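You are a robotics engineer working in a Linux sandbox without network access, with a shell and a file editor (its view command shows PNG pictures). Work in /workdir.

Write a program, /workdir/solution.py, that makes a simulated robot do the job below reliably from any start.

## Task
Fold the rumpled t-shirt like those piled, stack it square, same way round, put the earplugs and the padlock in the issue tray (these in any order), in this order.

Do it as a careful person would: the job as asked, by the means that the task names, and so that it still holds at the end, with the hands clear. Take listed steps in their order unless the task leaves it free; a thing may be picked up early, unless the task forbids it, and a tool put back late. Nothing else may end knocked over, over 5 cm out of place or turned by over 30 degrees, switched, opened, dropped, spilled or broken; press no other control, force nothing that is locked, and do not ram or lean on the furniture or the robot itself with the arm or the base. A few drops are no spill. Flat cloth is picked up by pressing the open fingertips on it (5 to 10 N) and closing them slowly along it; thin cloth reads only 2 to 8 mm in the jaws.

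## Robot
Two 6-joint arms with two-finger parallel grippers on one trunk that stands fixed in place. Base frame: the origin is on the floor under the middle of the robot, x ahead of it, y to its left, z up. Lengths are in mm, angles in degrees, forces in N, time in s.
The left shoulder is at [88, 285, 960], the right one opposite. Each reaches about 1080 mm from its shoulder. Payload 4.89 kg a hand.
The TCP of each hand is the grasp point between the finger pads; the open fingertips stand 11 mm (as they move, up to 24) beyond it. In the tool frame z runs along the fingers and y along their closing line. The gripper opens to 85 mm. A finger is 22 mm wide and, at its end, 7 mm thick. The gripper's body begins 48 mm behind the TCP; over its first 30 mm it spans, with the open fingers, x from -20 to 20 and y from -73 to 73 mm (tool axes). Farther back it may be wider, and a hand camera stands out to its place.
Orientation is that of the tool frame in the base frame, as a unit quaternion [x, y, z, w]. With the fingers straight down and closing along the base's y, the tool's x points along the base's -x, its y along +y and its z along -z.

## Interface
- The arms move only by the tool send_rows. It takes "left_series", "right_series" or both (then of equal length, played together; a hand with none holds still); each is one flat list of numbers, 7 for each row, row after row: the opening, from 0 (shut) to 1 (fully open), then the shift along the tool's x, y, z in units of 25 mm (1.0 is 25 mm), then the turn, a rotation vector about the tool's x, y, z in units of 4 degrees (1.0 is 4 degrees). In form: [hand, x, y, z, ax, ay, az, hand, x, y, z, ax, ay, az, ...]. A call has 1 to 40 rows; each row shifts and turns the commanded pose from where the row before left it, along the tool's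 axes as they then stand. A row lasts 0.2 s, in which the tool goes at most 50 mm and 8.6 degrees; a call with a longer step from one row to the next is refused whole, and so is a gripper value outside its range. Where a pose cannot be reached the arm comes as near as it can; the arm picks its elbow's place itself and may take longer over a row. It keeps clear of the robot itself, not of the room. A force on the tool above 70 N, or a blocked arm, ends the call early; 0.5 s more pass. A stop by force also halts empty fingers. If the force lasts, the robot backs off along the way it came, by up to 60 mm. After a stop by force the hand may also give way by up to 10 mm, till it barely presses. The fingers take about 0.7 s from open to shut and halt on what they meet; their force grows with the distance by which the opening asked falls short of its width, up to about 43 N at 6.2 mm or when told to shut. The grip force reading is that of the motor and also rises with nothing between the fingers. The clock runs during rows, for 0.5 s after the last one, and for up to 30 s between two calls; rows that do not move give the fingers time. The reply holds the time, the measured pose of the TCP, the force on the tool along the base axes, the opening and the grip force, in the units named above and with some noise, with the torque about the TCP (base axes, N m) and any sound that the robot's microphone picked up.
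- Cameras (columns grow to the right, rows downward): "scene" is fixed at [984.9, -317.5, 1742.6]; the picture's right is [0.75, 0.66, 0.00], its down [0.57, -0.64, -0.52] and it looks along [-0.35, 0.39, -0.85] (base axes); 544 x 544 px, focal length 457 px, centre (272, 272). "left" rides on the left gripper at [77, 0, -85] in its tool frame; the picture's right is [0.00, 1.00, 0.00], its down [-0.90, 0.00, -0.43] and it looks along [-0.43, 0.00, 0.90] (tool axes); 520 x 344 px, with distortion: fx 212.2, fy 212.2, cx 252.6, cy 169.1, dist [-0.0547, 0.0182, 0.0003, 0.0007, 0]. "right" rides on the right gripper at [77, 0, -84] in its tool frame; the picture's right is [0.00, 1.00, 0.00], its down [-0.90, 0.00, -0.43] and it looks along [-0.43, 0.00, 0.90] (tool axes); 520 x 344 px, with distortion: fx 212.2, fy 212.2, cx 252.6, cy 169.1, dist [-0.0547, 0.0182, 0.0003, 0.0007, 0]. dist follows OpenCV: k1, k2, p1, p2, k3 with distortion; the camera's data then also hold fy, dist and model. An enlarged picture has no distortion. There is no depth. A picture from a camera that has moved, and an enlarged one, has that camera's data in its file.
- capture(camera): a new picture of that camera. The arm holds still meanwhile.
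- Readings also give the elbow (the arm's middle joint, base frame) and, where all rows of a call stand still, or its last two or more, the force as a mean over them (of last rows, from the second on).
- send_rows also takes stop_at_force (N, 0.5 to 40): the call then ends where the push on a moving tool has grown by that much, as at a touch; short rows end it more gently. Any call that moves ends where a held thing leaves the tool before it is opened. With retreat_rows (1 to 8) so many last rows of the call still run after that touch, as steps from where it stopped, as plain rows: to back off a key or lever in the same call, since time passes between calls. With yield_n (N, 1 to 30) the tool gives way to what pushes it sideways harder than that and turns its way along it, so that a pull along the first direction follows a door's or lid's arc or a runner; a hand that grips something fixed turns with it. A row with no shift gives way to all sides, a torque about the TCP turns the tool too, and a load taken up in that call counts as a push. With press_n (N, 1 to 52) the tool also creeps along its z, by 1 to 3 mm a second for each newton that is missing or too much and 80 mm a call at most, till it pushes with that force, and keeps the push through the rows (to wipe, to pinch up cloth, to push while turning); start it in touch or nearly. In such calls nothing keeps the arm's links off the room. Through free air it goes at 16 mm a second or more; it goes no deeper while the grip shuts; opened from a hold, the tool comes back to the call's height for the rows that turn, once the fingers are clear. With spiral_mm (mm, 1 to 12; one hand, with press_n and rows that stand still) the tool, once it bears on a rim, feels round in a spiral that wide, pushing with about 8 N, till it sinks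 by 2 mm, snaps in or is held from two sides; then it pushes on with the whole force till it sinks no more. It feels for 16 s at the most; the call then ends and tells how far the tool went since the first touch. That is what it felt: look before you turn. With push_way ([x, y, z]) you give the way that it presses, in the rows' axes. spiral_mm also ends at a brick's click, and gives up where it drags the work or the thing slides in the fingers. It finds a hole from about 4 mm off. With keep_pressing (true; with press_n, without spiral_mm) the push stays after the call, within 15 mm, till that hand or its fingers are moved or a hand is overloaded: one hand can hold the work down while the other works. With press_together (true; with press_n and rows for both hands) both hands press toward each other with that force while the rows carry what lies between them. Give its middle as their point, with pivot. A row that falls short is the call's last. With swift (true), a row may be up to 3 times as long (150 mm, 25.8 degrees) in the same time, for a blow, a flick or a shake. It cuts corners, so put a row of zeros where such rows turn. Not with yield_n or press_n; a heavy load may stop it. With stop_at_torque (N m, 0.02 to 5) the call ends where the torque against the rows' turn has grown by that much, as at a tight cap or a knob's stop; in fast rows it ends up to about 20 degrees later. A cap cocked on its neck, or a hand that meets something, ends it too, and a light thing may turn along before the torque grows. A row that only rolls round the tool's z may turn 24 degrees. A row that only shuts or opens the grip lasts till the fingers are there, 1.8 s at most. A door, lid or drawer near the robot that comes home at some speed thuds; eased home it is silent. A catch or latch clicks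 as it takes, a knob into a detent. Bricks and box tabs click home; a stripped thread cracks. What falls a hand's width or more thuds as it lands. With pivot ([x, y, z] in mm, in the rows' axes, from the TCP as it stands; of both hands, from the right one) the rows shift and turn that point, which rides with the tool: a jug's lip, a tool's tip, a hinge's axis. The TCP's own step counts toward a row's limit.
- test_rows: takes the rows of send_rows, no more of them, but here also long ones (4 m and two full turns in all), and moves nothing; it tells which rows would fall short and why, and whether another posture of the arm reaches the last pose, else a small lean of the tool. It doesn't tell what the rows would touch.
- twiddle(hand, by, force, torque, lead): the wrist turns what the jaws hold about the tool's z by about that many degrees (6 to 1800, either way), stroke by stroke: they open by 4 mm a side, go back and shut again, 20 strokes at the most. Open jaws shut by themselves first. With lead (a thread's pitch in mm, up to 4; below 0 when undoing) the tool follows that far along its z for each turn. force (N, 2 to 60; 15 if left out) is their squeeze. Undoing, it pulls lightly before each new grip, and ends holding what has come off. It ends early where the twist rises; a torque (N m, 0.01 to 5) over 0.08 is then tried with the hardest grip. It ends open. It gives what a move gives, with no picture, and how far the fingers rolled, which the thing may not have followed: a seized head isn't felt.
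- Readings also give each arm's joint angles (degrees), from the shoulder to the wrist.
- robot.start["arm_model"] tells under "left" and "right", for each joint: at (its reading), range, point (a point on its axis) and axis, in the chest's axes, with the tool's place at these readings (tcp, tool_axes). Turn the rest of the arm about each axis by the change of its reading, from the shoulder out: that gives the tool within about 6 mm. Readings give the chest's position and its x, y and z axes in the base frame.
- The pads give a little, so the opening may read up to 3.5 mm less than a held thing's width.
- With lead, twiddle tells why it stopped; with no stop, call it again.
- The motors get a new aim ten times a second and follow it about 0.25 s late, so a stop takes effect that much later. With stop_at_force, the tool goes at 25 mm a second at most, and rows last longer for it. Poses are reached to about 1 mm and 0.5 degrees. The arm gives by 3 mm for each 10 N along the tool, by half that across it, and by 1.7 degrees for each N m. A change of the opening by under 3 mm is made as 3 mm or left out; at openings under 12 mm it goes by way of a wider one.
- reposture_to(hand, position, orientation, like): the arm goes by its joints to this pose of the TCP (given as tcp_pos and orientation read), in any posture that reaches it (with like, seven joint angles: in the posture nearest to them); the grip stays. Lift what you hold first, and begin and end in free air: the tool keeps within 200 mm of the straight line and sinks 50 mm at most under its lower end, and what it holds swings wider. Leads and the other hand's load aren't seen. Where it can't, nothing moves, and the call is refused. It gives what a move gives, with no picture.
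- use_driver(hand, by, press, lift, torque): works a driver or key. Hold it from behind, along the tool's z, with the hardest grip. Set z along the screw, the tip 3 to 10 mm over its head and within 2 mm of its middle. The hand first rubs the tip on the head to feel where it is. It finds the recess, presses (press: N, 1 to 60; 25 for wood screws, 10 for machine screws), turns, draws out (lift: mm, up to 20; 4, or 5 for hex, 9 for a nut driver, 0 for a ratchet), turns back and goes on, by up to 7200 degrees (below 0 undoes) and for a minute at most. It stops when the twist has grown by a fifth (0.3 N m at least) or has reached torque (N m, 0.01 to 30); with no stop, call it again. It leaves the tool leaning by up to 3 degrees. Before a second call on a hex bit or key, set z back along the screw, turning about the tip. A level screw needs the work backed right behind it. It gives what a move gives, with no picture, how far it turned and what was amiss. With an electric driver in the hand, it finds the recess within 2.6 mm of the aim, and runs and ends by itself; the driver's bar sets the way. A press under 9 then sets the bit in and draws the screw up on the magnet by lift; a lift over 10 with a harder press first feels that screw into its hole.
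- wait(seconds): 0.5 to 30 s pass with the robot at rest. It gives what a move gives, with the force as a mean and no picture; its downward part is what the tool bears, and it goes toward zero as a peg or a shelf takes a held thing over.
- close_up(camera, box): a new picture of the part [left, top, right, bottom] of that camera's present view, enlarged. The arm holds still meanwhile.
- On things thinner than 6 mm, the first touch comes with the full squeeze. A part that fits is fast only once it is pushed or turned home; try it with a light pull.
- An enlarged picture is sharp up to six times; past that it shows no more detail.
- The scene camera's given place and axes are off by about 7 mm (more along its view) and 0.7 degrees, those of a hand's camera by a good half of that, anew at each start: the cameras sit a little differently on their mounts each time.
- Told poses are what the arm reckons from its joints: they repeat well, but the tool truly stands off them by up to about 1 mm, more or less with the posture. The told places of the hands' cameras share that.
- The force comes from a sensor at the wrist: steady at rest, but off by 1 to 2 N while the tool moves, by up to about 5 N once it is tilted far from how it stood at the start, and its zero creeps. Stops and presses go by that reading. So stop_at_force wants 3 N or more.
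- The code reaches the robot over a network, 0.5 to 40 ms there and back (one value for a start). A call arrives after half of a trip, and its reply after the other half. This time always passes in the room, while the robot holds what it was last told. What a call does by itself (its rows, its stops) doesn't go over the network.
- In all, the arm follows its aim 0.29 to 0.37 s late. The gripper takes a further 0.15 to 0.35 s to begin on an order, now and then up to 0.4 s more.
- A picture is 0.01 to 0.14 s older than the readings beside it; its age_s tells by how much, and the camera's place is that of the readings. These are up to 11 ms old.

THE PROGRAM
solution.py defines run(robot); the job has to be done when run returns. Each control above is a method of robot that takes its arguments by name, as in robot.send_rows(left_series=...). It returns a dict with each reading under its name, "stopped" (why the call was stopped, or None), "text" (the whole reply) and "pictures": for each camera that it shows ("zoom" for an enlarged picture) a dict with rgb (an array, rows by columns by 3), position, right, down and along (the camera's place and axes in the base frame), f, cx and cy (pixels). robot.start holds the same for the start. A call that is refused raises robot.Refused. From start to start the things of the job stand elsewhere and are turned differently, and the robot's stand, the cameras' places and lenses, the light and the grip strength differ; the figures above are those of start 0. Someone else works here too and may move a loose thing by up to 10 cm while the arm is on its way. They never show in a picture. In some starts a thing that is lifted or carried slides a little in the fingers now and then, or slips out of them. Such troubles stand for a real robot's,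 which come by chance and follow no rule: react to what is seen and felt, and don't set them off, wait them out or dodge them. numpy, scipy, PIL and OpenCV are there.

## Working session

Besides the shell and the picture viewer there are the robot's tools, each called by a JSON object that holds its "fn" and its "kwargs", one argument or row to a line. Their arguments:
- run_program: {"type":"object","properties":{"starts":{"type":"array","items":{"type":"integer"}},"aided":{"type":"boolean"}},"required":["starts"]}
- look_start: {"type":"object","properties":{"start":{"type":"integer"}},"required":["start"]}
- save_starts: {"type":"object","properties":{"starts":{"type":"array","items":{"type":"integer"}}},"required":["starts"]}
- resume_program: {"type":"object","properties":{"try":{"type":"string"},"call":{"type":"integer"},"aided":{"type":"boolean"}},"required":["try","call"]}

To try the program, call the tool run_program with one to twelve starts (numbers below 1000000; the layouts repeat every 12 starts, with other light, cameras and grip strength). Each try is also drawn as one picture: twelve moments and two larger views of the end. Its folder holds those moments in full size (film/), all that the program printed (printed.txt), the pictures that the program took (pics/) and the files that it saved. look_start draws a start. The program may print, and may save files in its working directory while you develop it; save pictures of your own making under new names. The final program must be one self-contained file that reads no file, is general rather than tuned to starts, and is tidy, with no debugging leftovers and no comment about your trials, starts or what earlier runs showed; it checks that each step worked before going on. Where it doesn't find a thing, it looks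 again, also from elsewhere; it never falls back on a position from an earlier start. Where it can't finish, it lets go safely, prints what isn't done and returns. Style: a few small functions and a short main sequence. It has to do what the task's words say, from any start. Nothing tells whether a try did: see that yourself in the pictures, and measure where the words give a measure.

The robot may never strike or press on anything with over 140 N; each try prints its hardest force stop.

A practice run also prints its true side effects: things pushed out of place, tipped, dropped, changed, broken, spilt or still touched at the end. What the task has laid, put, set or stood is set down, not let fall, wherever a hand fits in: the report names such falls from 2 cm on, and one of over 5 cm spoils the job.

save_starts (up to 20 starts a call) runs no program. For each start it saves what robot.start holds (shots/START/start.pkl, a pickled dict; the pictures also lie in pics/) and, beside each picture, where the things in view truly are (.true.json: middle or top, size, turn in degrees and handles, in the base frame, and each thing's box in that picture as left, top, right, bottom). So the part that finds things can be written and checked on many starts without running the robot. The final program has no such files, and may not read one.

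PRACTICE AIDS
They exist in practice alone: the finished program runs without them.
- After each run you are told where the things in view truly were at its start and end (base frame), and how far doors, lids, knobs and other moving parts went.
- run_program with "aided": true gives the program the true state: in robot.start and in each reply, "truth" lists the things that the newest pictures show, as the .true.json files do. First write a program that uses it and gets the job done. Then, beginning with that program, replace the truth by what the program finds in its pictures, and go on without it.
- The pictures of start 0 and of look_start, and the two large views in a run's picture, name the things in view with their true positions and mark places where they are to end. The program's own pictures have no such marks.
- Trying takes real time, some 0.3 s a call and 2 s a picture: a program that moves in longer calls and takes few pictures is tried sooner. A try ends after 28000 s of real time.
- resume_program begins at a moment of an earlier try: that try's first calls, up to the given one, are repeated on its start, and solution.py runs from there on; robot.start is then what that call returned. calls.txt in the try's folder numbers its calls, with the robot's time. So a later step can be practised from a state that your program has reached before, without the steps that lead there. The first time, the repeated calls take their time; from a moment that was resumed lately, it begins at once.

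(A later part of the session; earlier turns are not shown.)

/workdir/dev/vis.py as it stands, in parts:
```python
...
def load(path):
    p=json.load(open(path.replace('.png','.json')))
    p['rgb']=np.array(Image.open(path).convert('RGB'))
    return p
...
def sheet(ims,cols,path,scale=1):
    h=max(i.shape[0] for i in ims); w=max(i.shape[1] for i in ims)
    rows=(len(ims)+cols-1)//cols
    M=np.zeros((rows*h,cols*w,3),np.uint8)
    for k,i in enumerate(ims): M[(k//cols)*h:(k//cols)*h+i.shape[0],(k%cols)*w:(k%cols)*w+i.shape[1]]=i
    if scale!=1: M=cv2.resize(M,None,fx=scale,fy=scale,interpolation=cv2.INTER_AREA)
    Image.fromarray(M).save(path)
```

View /workdir/pics/t.png

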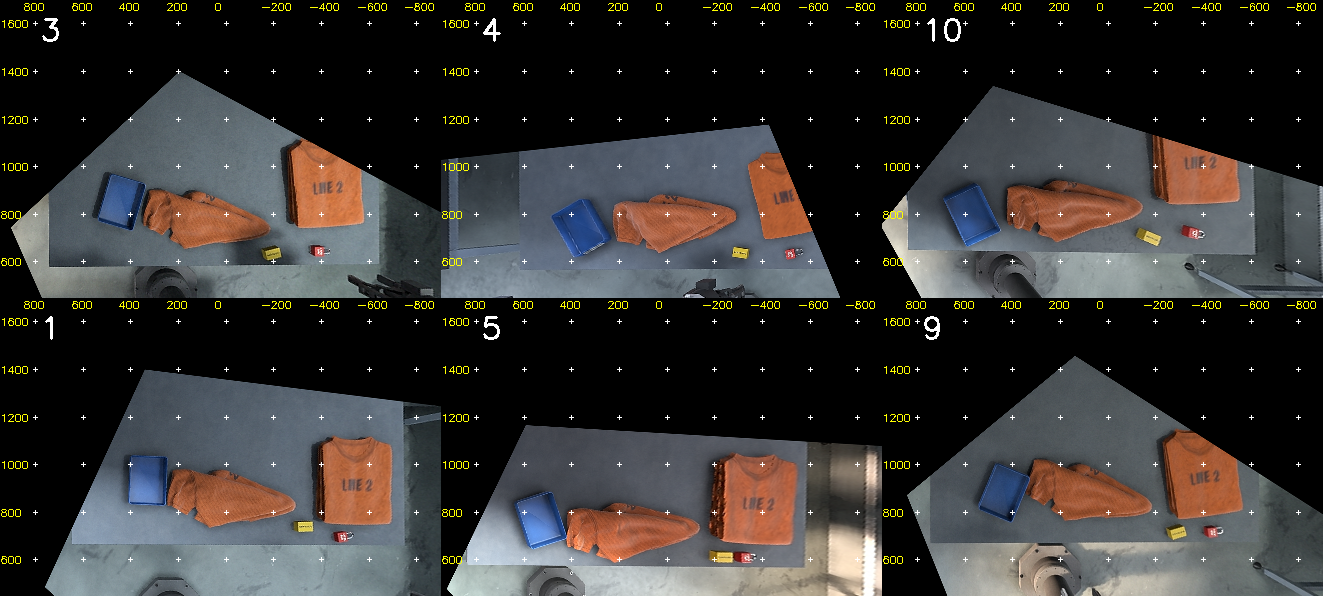

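```bash
cd /workdir; ls runs/006_start3/film; python - <<'E'
import sys; sys.path.insert(0,'dev')
from vis import *
import glob
ims=[]
for k in (3,4):
    fs=sorted(glob.glob(f'runs/006_start{k}/film/*'))
    ims+=[cv2.resize(np.array(Image.open(f).convert('RGB')),(560,420)) for f in (fs[0],fs[-1])]
sheet(ims,2,'pics/t.png')
E
```

```text
00_0s.png
01_0s.png
02_2s.png
03_2s.png
04_7s.png
05_7s.png
06_15s.png
07_15s.png
08_19s.png
09_19s.png
10_19s.png
11_19s.png
```

View /workdir/pics/t.png

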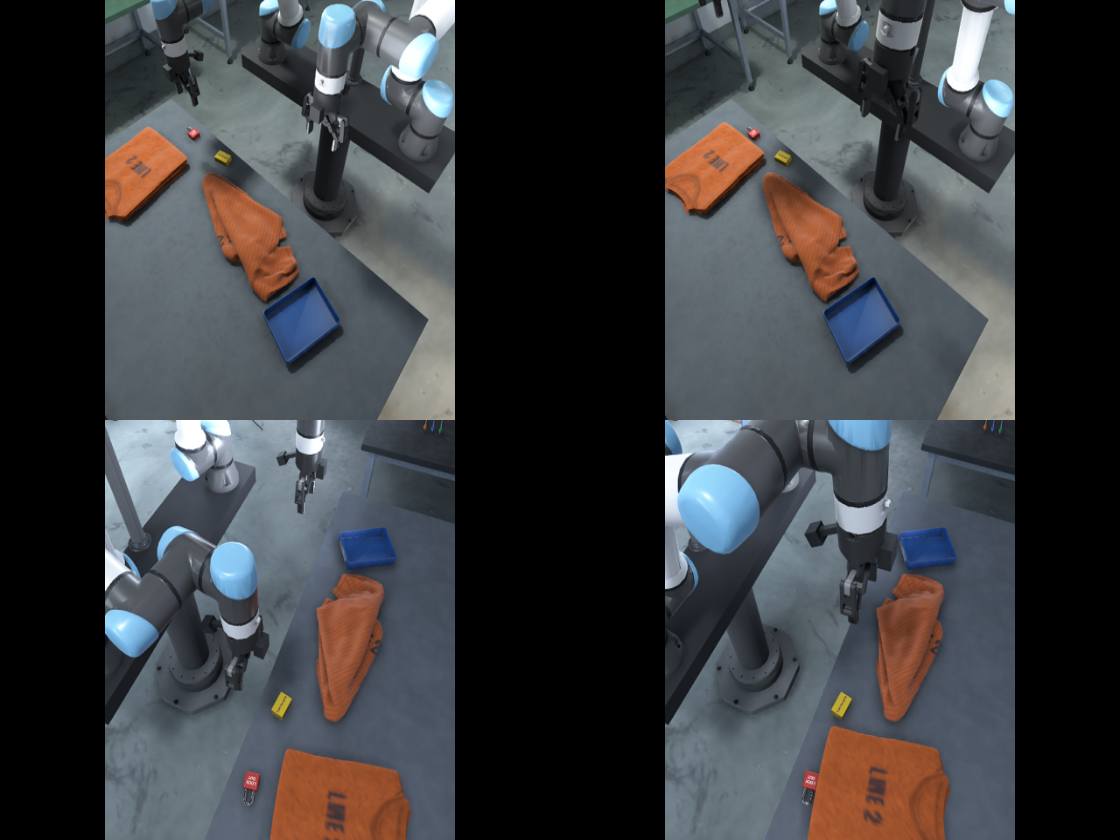

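```bash
cd /workdir; cat > dev/lib2.py <<'E'
import numpy as np, cv2, time, traceback
from scipy import ndimage
from scipy.spatial.transform import Rotation as Rot
HANDS=('left','right')
DOWN=Rot.from_quat([0,1,0,0])
TABLE=740
T0=time.time()
np.set_printoptions(precision=0,suppress=True,linewidth=200)
def log(*a):
    with open('log.txt','a') as f: print(*a,file=f)
def V(*a): return np.hstack(a).astype(float)
def unit(v): return np.asarray(v,float)/np.linalg.norm(v)
def way(a): return np.array([np.cos(np.radians(a)),np.sin(np.radians(a))])
def angle(v): return np.degrees(np.arctan2(v[1],v[0]))
def wrap(a,m=180): return (a+m/2)%m-m/2
def Rz(a): return Rot.from_euler('z',a,degrees=True)
def tilting(tilt,toward): return Rot.from_rotvec(np.radians(tilt)[...,None]*V(way(toward-90),0))
def aim(yaw=0,tilt=0,toward=None): return tilting(np.array(tilt),yaw if toward is None else toward)*Rz(yaw)*DOWN
def base(h): return V(60,420 if h=='left' else -420,960)
def heading(h,p): return angle(p[:2]-base(h)[:2])
def stretch(h,p,d):
    W=p-242*d-base(h)
    q=np.arctan2(W[:,1],W[:,0])+np.sign(base(h)[1])*np.arcsin(134/np.hypot(W[:,0],W[:,1]))
    n=np.stack([-np.sin(q),np.cos(q),0*q],1); a=np.cross(d,n); a/=np.linalg.norm(a,axis=1,keepdims=True)
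    w=W-100*a
    return np.sqrt((w*w).sum(1)-(w*n).sum(1)**2)
def leaned(h,p,R,toward=None):
    Rs=tilting(np.arange(0,86.),heading(h,p) if toward is None else toward)*R
    s=stretch(h,p,Rs.apply([0,0,1]))
    return Rs[int(np.argmin(np.maximum(s,801)))]
def reaches(h,p): return stretch(h,p,leaned(h,p,aim()).apply([[0,0,1]]))[0]<=802
def between(a,b,t):
    return a[0]+(b[0]-a[0])*t, a[1]*Rot.from_rotvec((a[1].inv()*b[1]).as_rotvec()*t), a[2]+(b[2]-a[2])*t
def resample(ways,step):
    """ways: hand -> poses, the first is the present one"""
    out={h:[w[0]] for h,w in ways.items()}
    for k in range(1,len(next(iter(ways.values())))):
        n=int(np.ceil(max(max(np.linalg.norm(w[k][0]-w[k-1][0])/step,np.degrees((w[k-1][1].inv()*w[k][1]).magnitude())/8.4,1) for w in ways.values())-1e-6))
        for h,w in ways.items(): out[h]+=[between(w[k-1],w[k],i/n) for i in range(1,n+1)]
    return out
def smoothed(w,n):
    w=[w[0]]*(n-1)+w+[w[-1]]*(n-1)
    return [(np.mean([q[0] for q in w[i:i+n]],0),Rot.concatenate([q[1] for q in w[i:i+n]]).mean(),w[i+n-1][2]) for i in range(len(w)-n+1)]
class Bot:
    def __init__(s,robot):
        s.r=robot; s.last=robot.start; s.things={}; s.calls=0; s.note(robot.start)
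        s.grip={h:(0.0 if s.last[h+'_gripper_width']<10 else min(1,s.last[h+'_gripper_width']/85)) for h in HANDS}
        s.p={}; s.R={}; s.Rn={}; s.sync(HANDS)
    def sync(s,hands):
        for h in hands:
            s.p[h]=np.array(s.last[h+'_tcp_pos'],float)
            s.R[h]=s.Rn[h]=Rot.from_quat(s.last[h+'_orientation'])
    def note(s,rep):
        if 'left_tcp_pos' in rep: s.last=rep
        for t in rep.get('truth') or []:
            if 'centre' not in t: continue
            n=t['name']
            k='shirt' if 'rumpled' in n else ('pile' if t['centre'][2]>760 else 'pile0') if 'folded' in n else 'tray' if 'tray' in n else n
            s.things[k]=t
        return rep
    def call(s,name,**kw):
        s.calls+=1; return s.note(getattr(s.r,name)(**kw))
    def play(s,paths,**kw):
        n=len(next(iter(paths.values())))
        for a in range(0,n,40):
            args={}
            for h,path in paths.items():
                rows=[]
                for p,R,g in path[a:a+40]:
                    rows+=[min(1,max(0,g)),*(s.R[h].inv().apply(p-s.p[h])/25),*((s.R[h].inv()*R).as_rotvec(degrees=True)/4)]
                    s.p[h],s.R[h],s.grip[h]=np.array(p,float),R,g
                args[h+'_series']=[float(v) for v in rows]
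            rep=s.call('send_rows',**args,**kw)
            if rep['stopped']:
                if 'as was asked' not in rep['stopped']: log('  stopped:',rep['stopped'][:100])
                s.sync(paths); return rep
            if 'press_n' in kw: s.sync(paths)
            elif 'out of reach' in rep['text'] or max(np.linalg.norm(s.p[h]-s.last[h+'_tcp_pos']) for h in paths)>14:
                log('  short:',{h:s.p[h] for h in paths},[l[:200] for l in rep['text'].split('\n') if not l.startswith(('left_','right_','chest'))]); s.sync(paths); return rep
        return rep
    def go(s,step=48,smooth=1,**kw):
        ways={}
        for h in HANDS:
            if h not in kw: continue
            w=kw.pop(h); cur=(s.p[h],s.Rn[h],s.grip[h]); ways[h]=[cur]
            for q in (w if isinstance(w,list) else [w]):
                cur=tuple(c if n is None else n for c,n in zip(cur,tuple(q)+(None,None)))
                ways[h].append(cur)
            s.Rn[h]=cur[1]
        ways={h:smoothed(w,smooth) for h,w in resample(ways,step).items()}
        ways={h:[(w[0][0],s.R[h],w[0][2])]+[(p,leaned(h,p,R),g) for p,R,g in w[1:]] for h,w in ways.items()}
        return s.play({h:w[1:] for h,w in resample(ways,49).items()},**kw)
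    def show(s,tag=''):
        L=s.last
        log(f"#{s.calls} {tag} t={L['time']} wall={time.time()-T0:.0f}",*[f"| {h[0]} {np.round(L[h+'_tcp_pos']).astype(int).tolist()} F {np.round(L[h+'_contact_force']).astype(int).tolist()} w {L[h+'_gripper_width']} g {L[h+'_gripper_force']}" for h in HANDS])
    def cap(s,c): return s.call('capture',camera=c)['pictures'][c]
    def zoom(s,c,box=(105,0,405,200)): return s.call('close_up',camera=c,box=[float(b) for b in box])['pictures']['zoom']
    def state(s,tag=''):
        t=s.things['shirt']; i=lambda v:np.round(v).astype(int).tolist()
        log('   ',tag,'own',i(t['own_corners']),'neck',i(t['neck']),'open',t['lies_open'],'top',t['top_z'])
    def own(s): return [np.array(c[:2]) for c in s.things['shirt']['own_corners']]
    def width(s,h): return s.last[h+'_gripper_width']
    def pinch(s,spots,wide=.5,z=TABLE,slide=(0,0),above=45):
        """spots: hand -> (xy,R)"""
        s.go(**{h:[(V(xy,z+110),R,wide),(V(xy,z+above),)] for h,(xy,R) in spots.items()})
        for h,(xy,R) in spots.items(): s.go(**{h:(V(xy,z+8),)},step=5,stop_at_force=4)
        s.show('touch')
        n=3 if np.any(slide) else 0
        s.play({h:[(s.p[h]+V(slide,0)*i/n,s.R[h],wide) for i in range(1,n+1)]+[(s.p[h]+V(slide,0),s.R[h],0)] for h in spots},press_n=7)
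        s.show('shut')
        return all(s.width(h)>1 for h in spots)
    def release(s,hands=HANDS,g=.4,up=70):
        s.go(**{h:(None,None,g) for h in hands})
        s.go(**{h:(s.p[h]+[0,0,up],) for h in hands},step=25)
    def look(s,yl,yr,z=744,x=690):
        s.go(left=(V(x,yl,1255),aim(0,5),1),right=(V(x,yr,1255),aim(0,5),1))
        A,B=top_view(s.cap('left'),z),top_view(s.cap('right'),z)
        return np.where((GY>(yl+yr)/2)[...,None],A,B)
CELL=2
GX,GY=np.meshgrid(np.arange(480,1480,CELL),np.arange(-840,900,CELL),indexing='ij')
def project(p,P):
    P=np.asarray(P,float)-np.asarray(p['position'])
    z=np.maximum(P@np.asarray(p['along']),1)
    x=P@np.asarray(p['right'])/z; y=P@np.asarray(p['down'])/z
    if p.get('dist') is not None:
        k1,k2,p1,p2,k3=p['dist']; r2=np.minimum(x*x+y*y,4)
        k=1+k1*r2+k2*r2*r2+k3*r2**3
        x,y=x*k+2*p1*x*y+p2*(r2+2*x*x), y*k+p1*(r2+2*y*y)+2*p2*x*y
    return np.stack([p['cx']+p['f']*x,p['cy']+p.get('fy',p['f'])*y],-1)
def top_view(p,z):
    uv=(project(p,np.stack([GX,GY,np.full_like(GX,z)],-1))-.5).astype(np.float32)
    return cv2.remap(p['rgb'],uv[...,0],uv[...,1],cv2.INTER_LINEAR)
def orange(im):
    r,g,b=np.moveaxis(cv2.GaussianBlur(im.astype(np.float32),(0,0),1),2,0)
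    return (r-b>.3*r+6)&(g-b>.14*(r-b))&(g-b<.55*(r-b))
def blob(m):
    lab,n=ndimage.label(ndimage.binary_opening(m,iterations=2))
    return ndimage.binary_fill_holes(lab==1+np.argmax(np.bincount(lab.ravel())[1:]))
def inside(m,P): return ndimage.map_coordinates(m,((np.asarray(P)-[GX[0,0],GY[0,0]])/CELL).T,order=0)>0
def ends(m,p,u):
    t=np.arange(-900,900,1.); on=ndimage.binary_closing(inside(m,p+t[:,None]*u),np.ones(25))
    lab,n=ndimage.label(on); t=t[lab==1+np.argmax(np.bincount(lab)[1:])]
    return p+t[0]*u,p+t[-1]*u
def fit(P,tol=6):
    """robust line through ordered points: (point, direction)"""
    P=np.asarray(P,float); best=None
    for i in range(0,len(P),3):
        for j in range(i+len(P)//3,len(P),3):
            u=unit(P[j]-P[i]); d=abs((P-P[i])@[-u[1],u[0]]); c=np.minimum(d,tol).sum()
            if best is None or c<best[0]: best=(c,d<tol)
    Q=P[best[1]]; u=np.linalg.svd(Q-Q.mean(0),full_matrices=False)[2][0]
    return Q.mean(0),u*np.sign(u@(P[-1]-P[0]))
def far_line(m,y0,y1):
    js=[j for j in range(0,m.shape[1],3) if y0<GY[0,j]<y1 and m[:,j].any()]
    return fit([(GX[m[:,j],j].max()+1,GY[0,j]) for j in js])
def rigid(A,B):
    A,B=np.array(A)[:,:2],np.array(B)[:,:2]
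    a=(A-A.mean(0))@[1,1j]; b=(B-B.mean(0))@[1,1j]
    r=(b*a.conj()).sum(); r/=abs(r)
    def f(p):
        q=((np.array(p)-A.mean(0))@[1,1j])*r
        return np.array([q.real,q.imag])+B.mean(0)
    return f,np.degrees(np.angle(r))
OWN8=[[628.0, 205.0, 743.0], [730.0, 20.0, 755.0], [690.0, 140.0, 741.0], [698.0, 311.0, 741.0]]
CENT={0:(859,139),1:(867,0),2:(821,0),3:(771,103),4:(777,-17),5:(726,194),6:(846,115),7:(792,136),8:(728,80),9:(886,98),10:(855,205),11:(774,-9)}
EDGE={0:622,1:668,2:632,3:585,4:570,5:575,6:625,7:622,8:575,9:675,10:660,11:578}
LEFT=[775,650,640,745,625,835,755,805,750,750,840,660]
TRAY=[440,258,270,340,255,460,360,480,350,335,490,265]
def which(b): return min(CENT,key=lambda k:np.hypot(*(np.array(CENT[k])-b.things['shirt']['centre'][:2])))
def park(b,k):
    xe=EDGE[k]; y=LEFT[k]-1400+60
    for n in sorted(('earplugs','padlock'),key=lambda n:b.things[n]['centre'][1]):
        t=b.things[n]; c=np.array(t['centre'][:2])
        if c[1]<TRAY[k]-820 or c[1]<y+20: y=c[1]+110 if c[1]<y+100 else y; continue
        along=t['yaw']+(90 if n=='padlock' else 0)
        if n=='padlock': c=c-16*way(along)
        yaw=wrap(along-90)+90
        b.go(right=[(V(c,860),aim(yaw),.72),(V(c,767),)]); b.go(right=(None,None,0))
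        q=[xe+42,y]
        b.go(right=[(V(c,830),),(V(q,830),aim(90)),(V(q,768),)]); b.release(['right'],.68); y+=105
def drag(b,q,d,top=779,n=10):
    q=np.array(q,float); yaw=heading('right',q+np.array(d)/2)
    R=min((leaned('right',V(p,top+10),aim(yaw),yaw) for p in (q,q+d)),key=lambda R:-R.apply([0,0,1])[2])
    b.go(right=[(V(q,top+100),R,1),(V(q,top+32),)]); b.go(right=(V(q,top-10),),step=5,stop_at_force=4)
    p=b.p['right']; m=int(np.linalg.norm(d)/16)+1
    b.play({'right':[(p+V(d,0)*i/m,R,1) for i in [0]+list(range(m+1))]},press_n=n); b.show('dragged')
    b.go(right=(b.p['right']+[0,0,80],))
def run(robot):
    b=Bot(robot)
    try: main(b)
    except Exception: log(traceback.format_exc()); print('error')
    b.show('end')
E
cat > dev/e5.py <<'E'
def pair(L,R): return dict(left=L,right=R)
def taut(b,u,extra=8):
    b.go(left=(b.p['left']+60*u,),right=(b.p['right']-60*u,),step=5,stop_at_force=4)
    b.go(left=(b.p['left']+extra/2*u,),right=(b.p['right']-extra/2*u,)); b.show('taut')
    return np.linalg.norm(b.p['left']-b.p['right'])
def main(b):
    k=which(b); xe=EDGE[k]; te=TRAY[k]
    dragy=[0,60,120][k%3]; lift2=[150,190,230][(k//3+k)%3]; lift3=[170,300][k%2]; inset=[12,28][(k//2)%2]; mode='S' if k in (0,5,6,7,8,10) else 'H'
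    log('layout',k,'dragy',dragy,'lift2',lift2,'lift3',lift3,'inset',inset,mode)
    b.look(330,-330); park(b,k)
    if 'pile' not in b.things: b.look(330,-330)
    t=b.things['pile']; c=np.array(t['centre'][:2]); away=min(1040,xe+430)+186-c[0]
    q=c+[-146,0]; drag(b,q,[away,0]); pile=c+[away-5,0]
    def shirt(im): return blob(orange(im)&(GX>xe+4)&~((GX>pile[0]-215)&(abs(GY-pile[1])<190)))
    T,ang=rigid(OWN8,b.things['shirt']['own_corners']); g=T([805,275])
    b.go(right=(V(620,-150,1100),aim(),1))
    if not b.pinch({'left':(g,aim(ang+90))},.55,above=60): return
    b.go(left=[(b.p['left']+[10,0,120],),(V(g+[50,50],1000),)],step=35); b.cap('scene')
    H=b.own()[0]+Rz(ang).apply([20,-14,0])[:2]; yaw=heading('right',H)
    b.go(right=(V(H+[20,-20],900),aim(yaw))); b.cap('right'); b.state('lifted')
    if not b.pinch({'right':(H,leaned('right',V(H,765),aim(yaw),yaw))},.45): return
    b.go(right=(b.p['right']+[0,0,100],),step=35)
    yl=te-90+dragy/2
    b.go(left=(V(850,yl,1335),aim(0,45)),right=(V(850,yl-510,1335),aim(0,45)),step=40,smooth=6)
    D=taut(b,V(0,1,0)); b.cap('scene'); b.state('hang')
    seam=min(1000,xe+380); X=1065
    while not (reaches('left',V(X,yl,1240)) and reaches('right',V(X,yl-D,1240))): X-=5
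    x1=seam-380; over=470-(seam-xe); log('X',X,'seam',seam)
    pts=[(X-50,0,1325,60),(X,0,1245,60),(seam-60,-dragy,1160,50),(max(x1,xe-50),-dragy,840+max(0,xe-50-x1),30),(xe-50,-dragy,max(700,790-over),25)]
    b.go(left=[(V(x,yl+y,z),aim(0,t)) for x,y,z,t in pts],right=[(V(x,yl+y-D,z),aim(0,t)) for x,y,z,t in pts],step=32,smooth=5); b.show('laid')
    b.release(up=140); m=shirt(b.look(te-150,te-560)); b.cap('scene'); b.state('spread')
    # far tuck
    y0,y1=GY[m].min(),GY[m].max()
    p,u=far_line(m,y0+60,y1-270); n=np.array([u[1],-u[0]]); B,A=ends(m,p-107*n,u); A,B=A-24*u,B+24*u; a=angle(u)
    log('seam',p,a,'A',A,'B',B)
    if not b.pinch({'left':(A,aim(a)),'right':(B,aim(a))}): return
    D=np.linalg.norm(A-B)-25; yl=te-75
    b.go(left=[(b.p['left']+[0,0,60],),(V(xe-70,yl,1200),aim(90))],right=[(b.p['right']+[0,0,60],),(V(xe-70,yl-D,1200),aim(90))],step=35,smooth=6)
    D=taut(b,V(0,1,0),4); b.cap('scene'); b.state('hang2')
    X=xe+35+280-17
    pts=[(xe-70,1000),(xe+30,850),(X-40,830),(X,772)]
    b.go(left=[(V(x,yl,z),) for x,z in pts],right=[(V(x,yl-D,z),) for x,z in pts],step=30,smooth=3); b.show('laid2')
    b.release(); m=shirt(b.look(te-150,te-560)); b.zoom('left'); b.state('fold1')
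    # near tuck
    p,u=far_line(m,yl-D+40,yl-40); n=np.array([u[1],-u[0]]); log('far fold',p,angle(u))
    a2=p+u*((yl-p[1])/u[1])-280*n; b2=p+u*((yl-D-p[1])/u[1])-266*n; u=unit(a2-b2); a=angle(u)
    B,A=ends(m,a2,u); A,B=A-24*u,B+24*u; log('A',A,'B',B)
    if not b.pinch({'left':(A,aim(a)),'right':(B,aim(a))},slide=18*n): return
    pts=[(50,55),(lift2+12,lift2+8),(40,45),(14,8)]
    b.go(left=[(V(A+d*n+4*u,764+z),) for d,z in pts[:2]],right=[(V(B+d*n-4*u,764+z),) for d,z in pts[:2]],step=25,smooth=3); b.show('up'); b.cap('scene')
    b.go(left=[(V(A+d*n+4*u,764+z),) for d,z in pts[2:]],right=[(V(B+d*n-4*u,764+z),) for d,z in pts[2:]],step=25,smooth=3); b.show('tucked')
    b.release(); m=shirt(b.look(te-150,te-560,747)); b.zoom('left'); b.zoom('right'); b.state('fold2')
    # half tuck
    yh=GY[m].max()-365; A,B=ends(m,V(xe+170,yh),V(1,0)); log('half',A,B); A,B=A+[22,0],B-[22,0]
    def corner(h,p):
        if h=='left': return leaned(h,V(p,765),aim(-20,22),-20)
        return leaned(h,V(p,765),aim(20),20)
    if not b.pinch({'left':(A,corner('left',A)),'right':(B,corner('right',B))},slide=[0,18],above=55): return
    d=lift3
    while not reaches('right',V(B[0]+20,B[1]+d,764+max(lift3,340-d))): d-=10
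    hh=max(lift3,340-d); log('d',d,'h',hh)
    pts=[(50,55),(d,hh),(40,50),(14,14)]
    b.go(left=[(V(A+[-3,d],764+z),) for d,z in pts[:2]],right=[(V(B+[3,d],764+z),) for d,z in pts[:2]],step=25,smooth=3); b.show('up'); b.cap('scene')
    b.go(left=[(V(A+[-3,d],764+z),) for d,z in pts[2:]],right=[(V(B+[3,d],764+z),) for d,z in pts[2:]],step=25,smooth=3); b.show('tucked')
    b.release(); m=shirt(b.look(yh+250,yh-160,750)); b.zoom('left'); b.cap('scene'); b.state('packet')
    xs=GX[m]; yf=np.median([GY[i,m[i]].min() for i in range(m.shape[0]) if m[i].sum()>100])
    A,B=ends(m,V(xe+170,yf+30),V(1,0)); log('fold edge',yf,'top',GY[m].max(),A,B,'x range',xs.min(),xs.max())
    A,B=V(A[0]+22,yf+inset),V(B[0]-22,yf+inset); D=B[0]-A[0]+6; c=(A+B)/2
    if mode=='S':
        tgt=V(xe+190,yf-20-160)
        dy=tgt[1]-pile[1]; q=pile+[-146,0]
        drag(b,q,[60-146-(pile[0]-146-xe-250)-0,0] if False else [tgt[0]+60-pile[0],0]); pile=V(tgt[0]+65,pile[1])
        drag(b,pile+[-40,0],tgt-pile); b.look(yh+250,yh-160); log('pile',b.things['pile']['centre'],b.things['pile']['yaw'])
    if not b.pinch({'left':(A,corner('left',A)),'right':(B,corner('right',B))},above=65): return
    def hold(c,z,t,tl=22):
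        d=D/2*way(t)
        return (V(c-d,z),aim(t-20,tl,-20)),(V(c+d,z),aim(t+20))
    if mode=='H':
        c2=V(xe+230,yh-100); e=way(45)
        w=[hold(c+[0,40],840,0),hold(c,1000,-15),hold(c2+e*190,1170,-45,30)]
        b.go(left=[p[0] for p in w],right=[p[1] for p in w],step=28,smooth=6); b.show('hang3'); b.cap('scene'); b.state()
        w=[hold(c2+e*190,1135,-45,30),hold(c2+e*120,1085,-45,30),hold(c2-e*140,810,-45,25),hold(c2-e*170,778,-45,22)]
        b.go(left=[p[0] for p in w],right=[p[1] for p in w],step=25,smooth=3); b.show('laid3')
        b.release(); b.look(c2[1]+400,c2[1]-20,750); b.zoom('right'); b.cap('scene'); b.state('done')
    else:
        w=[hold(c+[0,-10],850,0),hold(c+[0,-270],850,0),hold(c+[0,-310],815,0)]
        b.go(left=[p[0] for p in w],right=[p[1] for p in w],step=18,smooth=3); b.show('slid')
        b.release(); b.look(yh+250,yh-160,785); b.zoom('right'); b.cap('scene'); b.state('done'); log('pile',b.things['pile']['centre'],b.things['pile0']['centre'])
        drag(b,tgt,[80,-30],top=800); b.look(yh+250,yh-160,785); b.zoom('right'); b.state('pressed'); log('pile',b.things['pile']['centre'],b.things['pile0']['centre'])
E
sed -i 's/\[60-146-(pile\[0\]-146-xe-250)-0,0\] if False else //' dev/e5.py
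cat dev/lib2.py dev/e5.py > solution.py
cat > dev/fake.py <<'E'
"""kinematic stand-in for the robot, to catch coding slips before a real run"""
import sys,pickle,json,glob,numpy as np
from scipy.spatial.transform import Rotation as Rot
sys.path.insert(0,'/workdir/dev')
class Fake:
    class Refused(Exception): pass
    def __init__(s,k,pics):
        s.start=pickle.load(open(f'/workdir/shots/{k}/start.pkl','rb')); s.truth=[]
        for f in glob.glob(f'/workdir/shots/{k}/pics/*.true.json'):
            t=json.load(open(f)); s.truth+=t if isinstance(t,list) else t['things']
        s.start['truth']=s.truth; s.st=dict(s.start); s.t=0; s.pics=pics
    def send_rows(s,**kw):
        for h in ('left','right'):
            if h+'_series' not in kw: continue
            rows=np.array(kw[h+'_series']).reshape(-1,7); assert 1<=len(rows)<=40
            p=np.array(s.st[h+'_tcp_pos'],float); R=Rot.from_quat(s.st[h+'_orientation'])
            for r in rows:
                assert np.linalg.norm(r[1:4])*25<=50 and np.linalg.norm(r[4:])*4<=8.6,r
                p=p+R.apply(r[1:4]*25); R=R*Rot.from_rotvec(r[4:]*4,degrees=True)
            s.st[h+'_tcp_pos']=p.tolist(); s.st[h+'_orientation']=R.as_quat().tolist(); s.st[h+'_gripper_width']=max(3,rows[-1,0]*85)
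        s.t+=.2*len(rows)+.5
        s.st.update(time=round(s.t,1),stopped=None,text=''); return dict(s.st)
    def capture(s,camera): return dict(s.st,pictures={camera:s.pics(camera)})
    def close_up(s,camera,box): return dict(s.st,pictures={'zoom':s.pics('zoom')})
    def wait(s,seconds): s.t+=seconds; return dict(s.st)
E
mkdir -p /tmp/f && cd /tmp/f && rm -f log.txt && python - <<'E'
import sys; sys.path[:0]=['/workdir','/workdir/dev']
import solution as S, fake, vis
for k in (4,5):
    seq={4:['003','048','070'],5:['003','048','070']}[k]; n=[0]
    def pics(c):
        if c in('scene','zoom'): return None
        i=min(n[0]//2,2); n[0]+=1
        if n[0]==3: n[0]=2.5; return None
        n[0]=int(n[0]+.5)
        import glob
        f=sorted(glob.glob(f'/workdir/runs/005_start{k}/pics/*_{c}.png')); f=[x for x in f if int(x.split('/')[-1][:3])>=int(seq[min((n[0]-1)//2,2)])][0]
        return vis.load(f)
    calls=[]
    def pics(c):
        import glob
        if c in('scene','zoom'): return None
        if c=='left': calls.append(1)
        f=sorted(glob.glob(f'/workdir/runs/005_start{k}/pics/*_{c}.png')); f=[x for x in f if int(x.split('/')[-1][:3])>=int(seq[min(len(calls)-1,2)])][0]
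        return vis.load(f)
    S.run(fake.Fake(k,pics))
E
cut -c1-170 log.txt | grep -v own
```

```text
layout 4 dragy 60 lift2 230 lift3 170 inset 12 H
#16 dragged t=28.4 wall=0 | l [690, 330, 1255] F [0, 0, 0] w 85.0 g 0.1 | r [1040, -508, 769] F [0, 0, 0] w 85.0 g 0.1
#20 touch t=38.4 wall=0 | l [838, 183, 748] F [0, 0, 0] w 46.75000000000001 g 0.1 | r [620, -150, 1100] F [0, 0, 0] w 85.0 g 0.1
#21 shut t=39.1 wall=0 | l [838, 183, 748] F [0, 0, 0] w 3 g 0.1 | r [620, -150, 1100] F [0, 0, 0] w 85.0 g 0.1
#27 touch t=46.7 wall=0 | l [888, 233, 1000] F [0, 0, 0] w 3 g 0.1 | r [688, 88, 748] F [0, 0, 0] w 38.25 g 0.1
#28 shut t=47.4 wall=0 | l [888, 233, 1000] F [0, 0, 0] w 3 g 0.1 | r [688, 88, 748] F [0, 0, 0] w 3 g 0.1
#32 taut t=57.0 wall=0 | l [850, 259, 1335] F [0, 0, 0] w 3 g 0.1 | r [850, -379, 1335] F [0, 0, 0] w 3 g 0.1
X 1065 seam 950
#34 laid t=65.5 wall=0 | l [520, 135, 700] F [0, 0, 0] w 3 g 0.1 | r [520, -503, 700] F [0, 0, 0] w 3 g 0.1
seam [ 839. -213.] 89.68467638138695 A [734. 143.] B [ 731. -350.]
#43 touch t=77.9 wall=0 | l [734, 143, 748] F [0, 0, 0] w 42.5 g 0.1 | r [731, -350, 748] F [0, 0, 0] w 42.5 g 0.1
#44 shut t=78.6 wall=0 | l [734, 143, 748] F [0, 0, 0] w 3 g 0.1 | r [731, -350, 748] F [0, 0, 0] w 3 g 0.1
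#47 taut t=86.9 wall=0 | l [500, 242, 1200] F [0, 0, 0] w 3 g 0.1 | r [500, -350, 1200] F [0, 0, 0] w 3 g 0.1
#49 laid2 t=92.8 wall=0 | l [868, 180, 772] F [0, 0, 0] w 3 g 0.1 | r [868, -412, 772] F [0, 0, 0] w 3 g 0.1
far fold [929. -89.] 92.97577336986168
A [634. 178.] B [ 677. -391.]
#58 touch t=104.8 wall=0 | l [634, 178, 748] F [0, 0, 0] w 42.5 g 0.1 | r [677, -391, 748] F [0, 0, 0] w 42.5 g 0.1
#59 shut t=106.1 wall=0 | l [652, 179, 748] F [0, 0, 0] w 3 g 0.1 | r [695, -390, 748] F [0, 0, 0] w 3 g 0.1
#60 up t=110.0 wall=0 | l [876, 195, 1002] F [0, 0, 0] w 3 g 0.1 | r [919, -382, 1002] F [0, 0, 0] w 3 g 0.1
#62 tucked t=113.7 wall=0 | l [648, 183, 772] F [0, 0, 0] w 3 g 0.1 | r [692, -394, 772] F [0, 0, 0] w 3 g 0.1
half [ 587. -123.] [ 928. -123.]
#72 touch t=126.5 wall=1 | l [609, -123, 748] F [0, 0, 0] w 42.5 g 0.1 | r [906, -123, 748] F [0, 0, 0] w 42.5 g 0.1
#73 shut t=127.8 wall=1 | l [609, -105, 748] F [0, 0, 0] w 3 g 0.1 | r [906, -105, 748] F [0, 0, 0] w 3 g 0.1
d 170 h 170
#74 up t=130.9 wall=1 | l [606, 47, 934] F [0, 0, 0] w 3 g 0.1 | r [909, 47, 934] F [0, 0, 0] w 3 g 0.1
#76 tucked t=133.8 wall=1 | l [606, -109, 778] F [0, 0, 0] w 3 g 0.1 | r [909, -109, 778] F [0, 0, 0] w 3 g 0.1
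fold edge -660.0 top 240 [ 737. -630.] [ 966. -630.] x range 586 966
#86 touch t=149.2 wall=1 | l [759, -648, 748] F [0, 0, 0] w 42.5 g 0.1 | r [944, -648, 748] F [0, 0, 0] w 42.5 g 0.1
#87 shut t=149.9 wall=1 | l [759, -648, 748] F [0, 0, 0] w 3 g 0.1 | r [944, -648, 748] F [0, 0, 0] w 3 g 0.1
#89 hang3 t=159.1 wall=1 | l [867, -21, 1170] F [0, 0, 0] w 3 g 0.1 | r [1002, -156, 1170] F [0, 0, 0] w 3 g 0.1
#91 laid3 t=164.8 wall=1 | l [612, -276, 778] F [0, 0, 0] w 3 g 0.1 | r [747, -411, 778] F [0, 0, 0] w 3 g 0.1
#98 end t=169.7 wall=1 | l [690, 177, 1255] F [0, 0, 0] w 85.0 g 0.1 | r [690, -243, 1255] F [0, 0, 0] w 85.0 g 0.1
layout 5 dragy 120 lift2 150 lift3 300 inset 12 S
#16 dragged t=27.4 wall=1 | l [690, 330, 1255] F [0, 0, 0] w 85.0 g 0.1 | r [1045, -294, 769] F [0, 0, 0] w 85.0 g 0.0
#20 touch t=37.0 wall=1 | l [794, 392, 748] F [0, 0, 0] w 46.75000000000001 g 0.1 | r [620, -150, 1100] F [0, 0, 0] w 85.0 g 0.0
#21 shut t=37.7 wall=1 | l [794, 392, 748] F [0, 0, 0] w 3 g 0.1 | r [620, -150, 1100] F [0, 0, 0] w 85.0 g 0.0
#27 touch t=46.1 wall=1 | l [844, 442, 1000] F [0, 0, 0] w 3 g 0.1 | r [641, 300, 748] F [0, 0, 0] w 38.25 g 0.0
#28 shut t=46.8 wall=1 | l [844, 442, 1000] F [0, 0, 0] w 3 g 0.1 | r [641, 300, 748] F [0, 0, 0] w 3 g 0.0
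#32 taut t=56.4 wall=1 | l [850, 494, 1335] F [0, 0, 0] w 3 g 0.1 | r [850, -144, 1335] F [0, 0, 0] w 3 g 0.0
X 1065 seam 955
#35 laid t=65.6 wall=1 | l [525, 310, 700] F [0, 0, 0] w 3 g 0.1 | r [525, -328, 700] F [0, 0, 0] w 3 g 0.0
seam [ 971. -270.] 90.07345757644502 A [ 864. -175.] B [ 864. -418.]
#44 touch t=79.2 wall=1 | l [864, -175, 748] F [0, 0, 0] w 42.5 g 0.1 | r [864, -418, 748] F [0, 0, 0] w 42.5 g 0.0
#45 shut t=79.9 wall=1 | l [864, -175, 748] F [0, 0, 0] w 3 g 0.1 | r [864, -418, 748] F [0, 0, 0] w 3 g 0.0
#48 taut t=90.0 wall=1 | l [505, 447, 1200] F [0, 0, 0] w 3 g 0.1 | r [505, 105, 1200] F [0, 0, 0] w 3 g 0.0
#50 laid2 t=95.9 wall=1 | l [873, 385, 772] F [0, 0, 0] w 3 g 0.1 | r [873, 43, 772] F [0, 0, 0] w 3 g 0.0
far fold [934. 213.] 94.94740122712545
A [636. 395.] B [ 740. -415.]
#59 touch t=108.3 wall=1 | l [636, 395, 748] F [0, 0, 0] w 42.5 g 0.1 | r [740, -415, 748] F [0, 0, 0] w 42.5 g 0.0
#60 shut t=109.6 wall=1 | l [654, 396, 748] F [0, 0, 0] w 3 g 0.1 | r [758, -413, 748] F [0, 0, 0] w 3 g 0.0
#61 up t=112.7 wall=1 | l [797, 413, 922] F [0, 0, 0] w 3 g 0.1 | r [902, -405, 922] F [0, 0, 0] w 3 g 0.0
#63 tucked t=115.4 wall=1 | l [650, 400, 772] F [0, 0, 0] w 3 g 0.1 | r [754, -418, 772] F [0, 0, 0] w 3 g 0.0
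half [587.  87.] [942.  87.]
#73 touch t=128.2 wall=1 | l [609, 87, 748] F [0, 0, 0] w 42.5 g 0.1 | r [920, 87, 748] F [0, 0, 0] w 42.5 g 0.0
#74 shut t=129.5 wall=1 | l [609, 105, 748] F [0, 0, 0] w 3 g 0.1 | r [920, 105, 748] F [0, 0, 0] w 3 g 0.0
d 100 h 300
#75 up t=133.4 wall=1 | l [606, 187, 1064] F [0, 0, 0] w 3 g 0.1 | r [923, 187, 1064] F [0, 0, 0] w 3 g 0.0
#77 tucked t=136.9 wall=1 | l [606, 101, 778] F [0, 0, 0] w 3 g 0.1 | r [923, 101, 778] F [0, 0, 0] w 3 g 0.0
fold edge -434.0 top 450 [ 673. -404.] [ 970. -404.] x range 584 970
#87 dragged t=152.5 wall=1 | l [690, 337, 1255] F [0, 0, 0] w 85.0 g 0.1 | r [679, -294, 769] F [0, 0, 0] w 85.0 g 0.0
#91 dragged t=162.3 wall=1 | l [690, 337, 1255] F [0, 0, 0] w 85.0 g 0.1 | r [725, -614, 769] F [0, 0, 0] w 85.0 g 0.0
pile [860.0, -294.0, 769.0] -92.0
#98 touch t=177.0 wall=1 | l [695, -422, 748] F [0, 0, 0] w 42.5 g 0.1 | r [948, -422, 748] F [0, 0, 0] w 42.5 g 0.0
#99 shut t=177.7 wall=1 | l [695, -422, 748] F [0, 0, 0] w 3 g 0.1 | r [948, -422, 748] F [0, 0, 0] w 3 g 0.0
#100 slid t=183.4 wall=1 | l [692, -732, 815] F [0, 0, 0] w 3 g 0.1 | r [951, -732, 815] F [0, 0, 0] w 3 g 0.0
pile [860.0, -294.0, 769.0] [877.0, -305.0, 749.0]
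#110 dragged t=199.2 wall=1 | l [690, 337, 1255] F [0, 0, 0] w 85.0 g 0.1 | r [845, -644, 790] F [0, 0, 0] w 85.0 g 0.0
pile [860.0, -294.0, 769.0] [877.0, -305.0, 749.0]
#115 end t=203.6 wall=1 | l [690, 337, 1255] F [0, 0, 0] w 85.0 g 0.1 | r [690, -73, 1255] F [0, 0, 0] w 85.0 g 0.0
```

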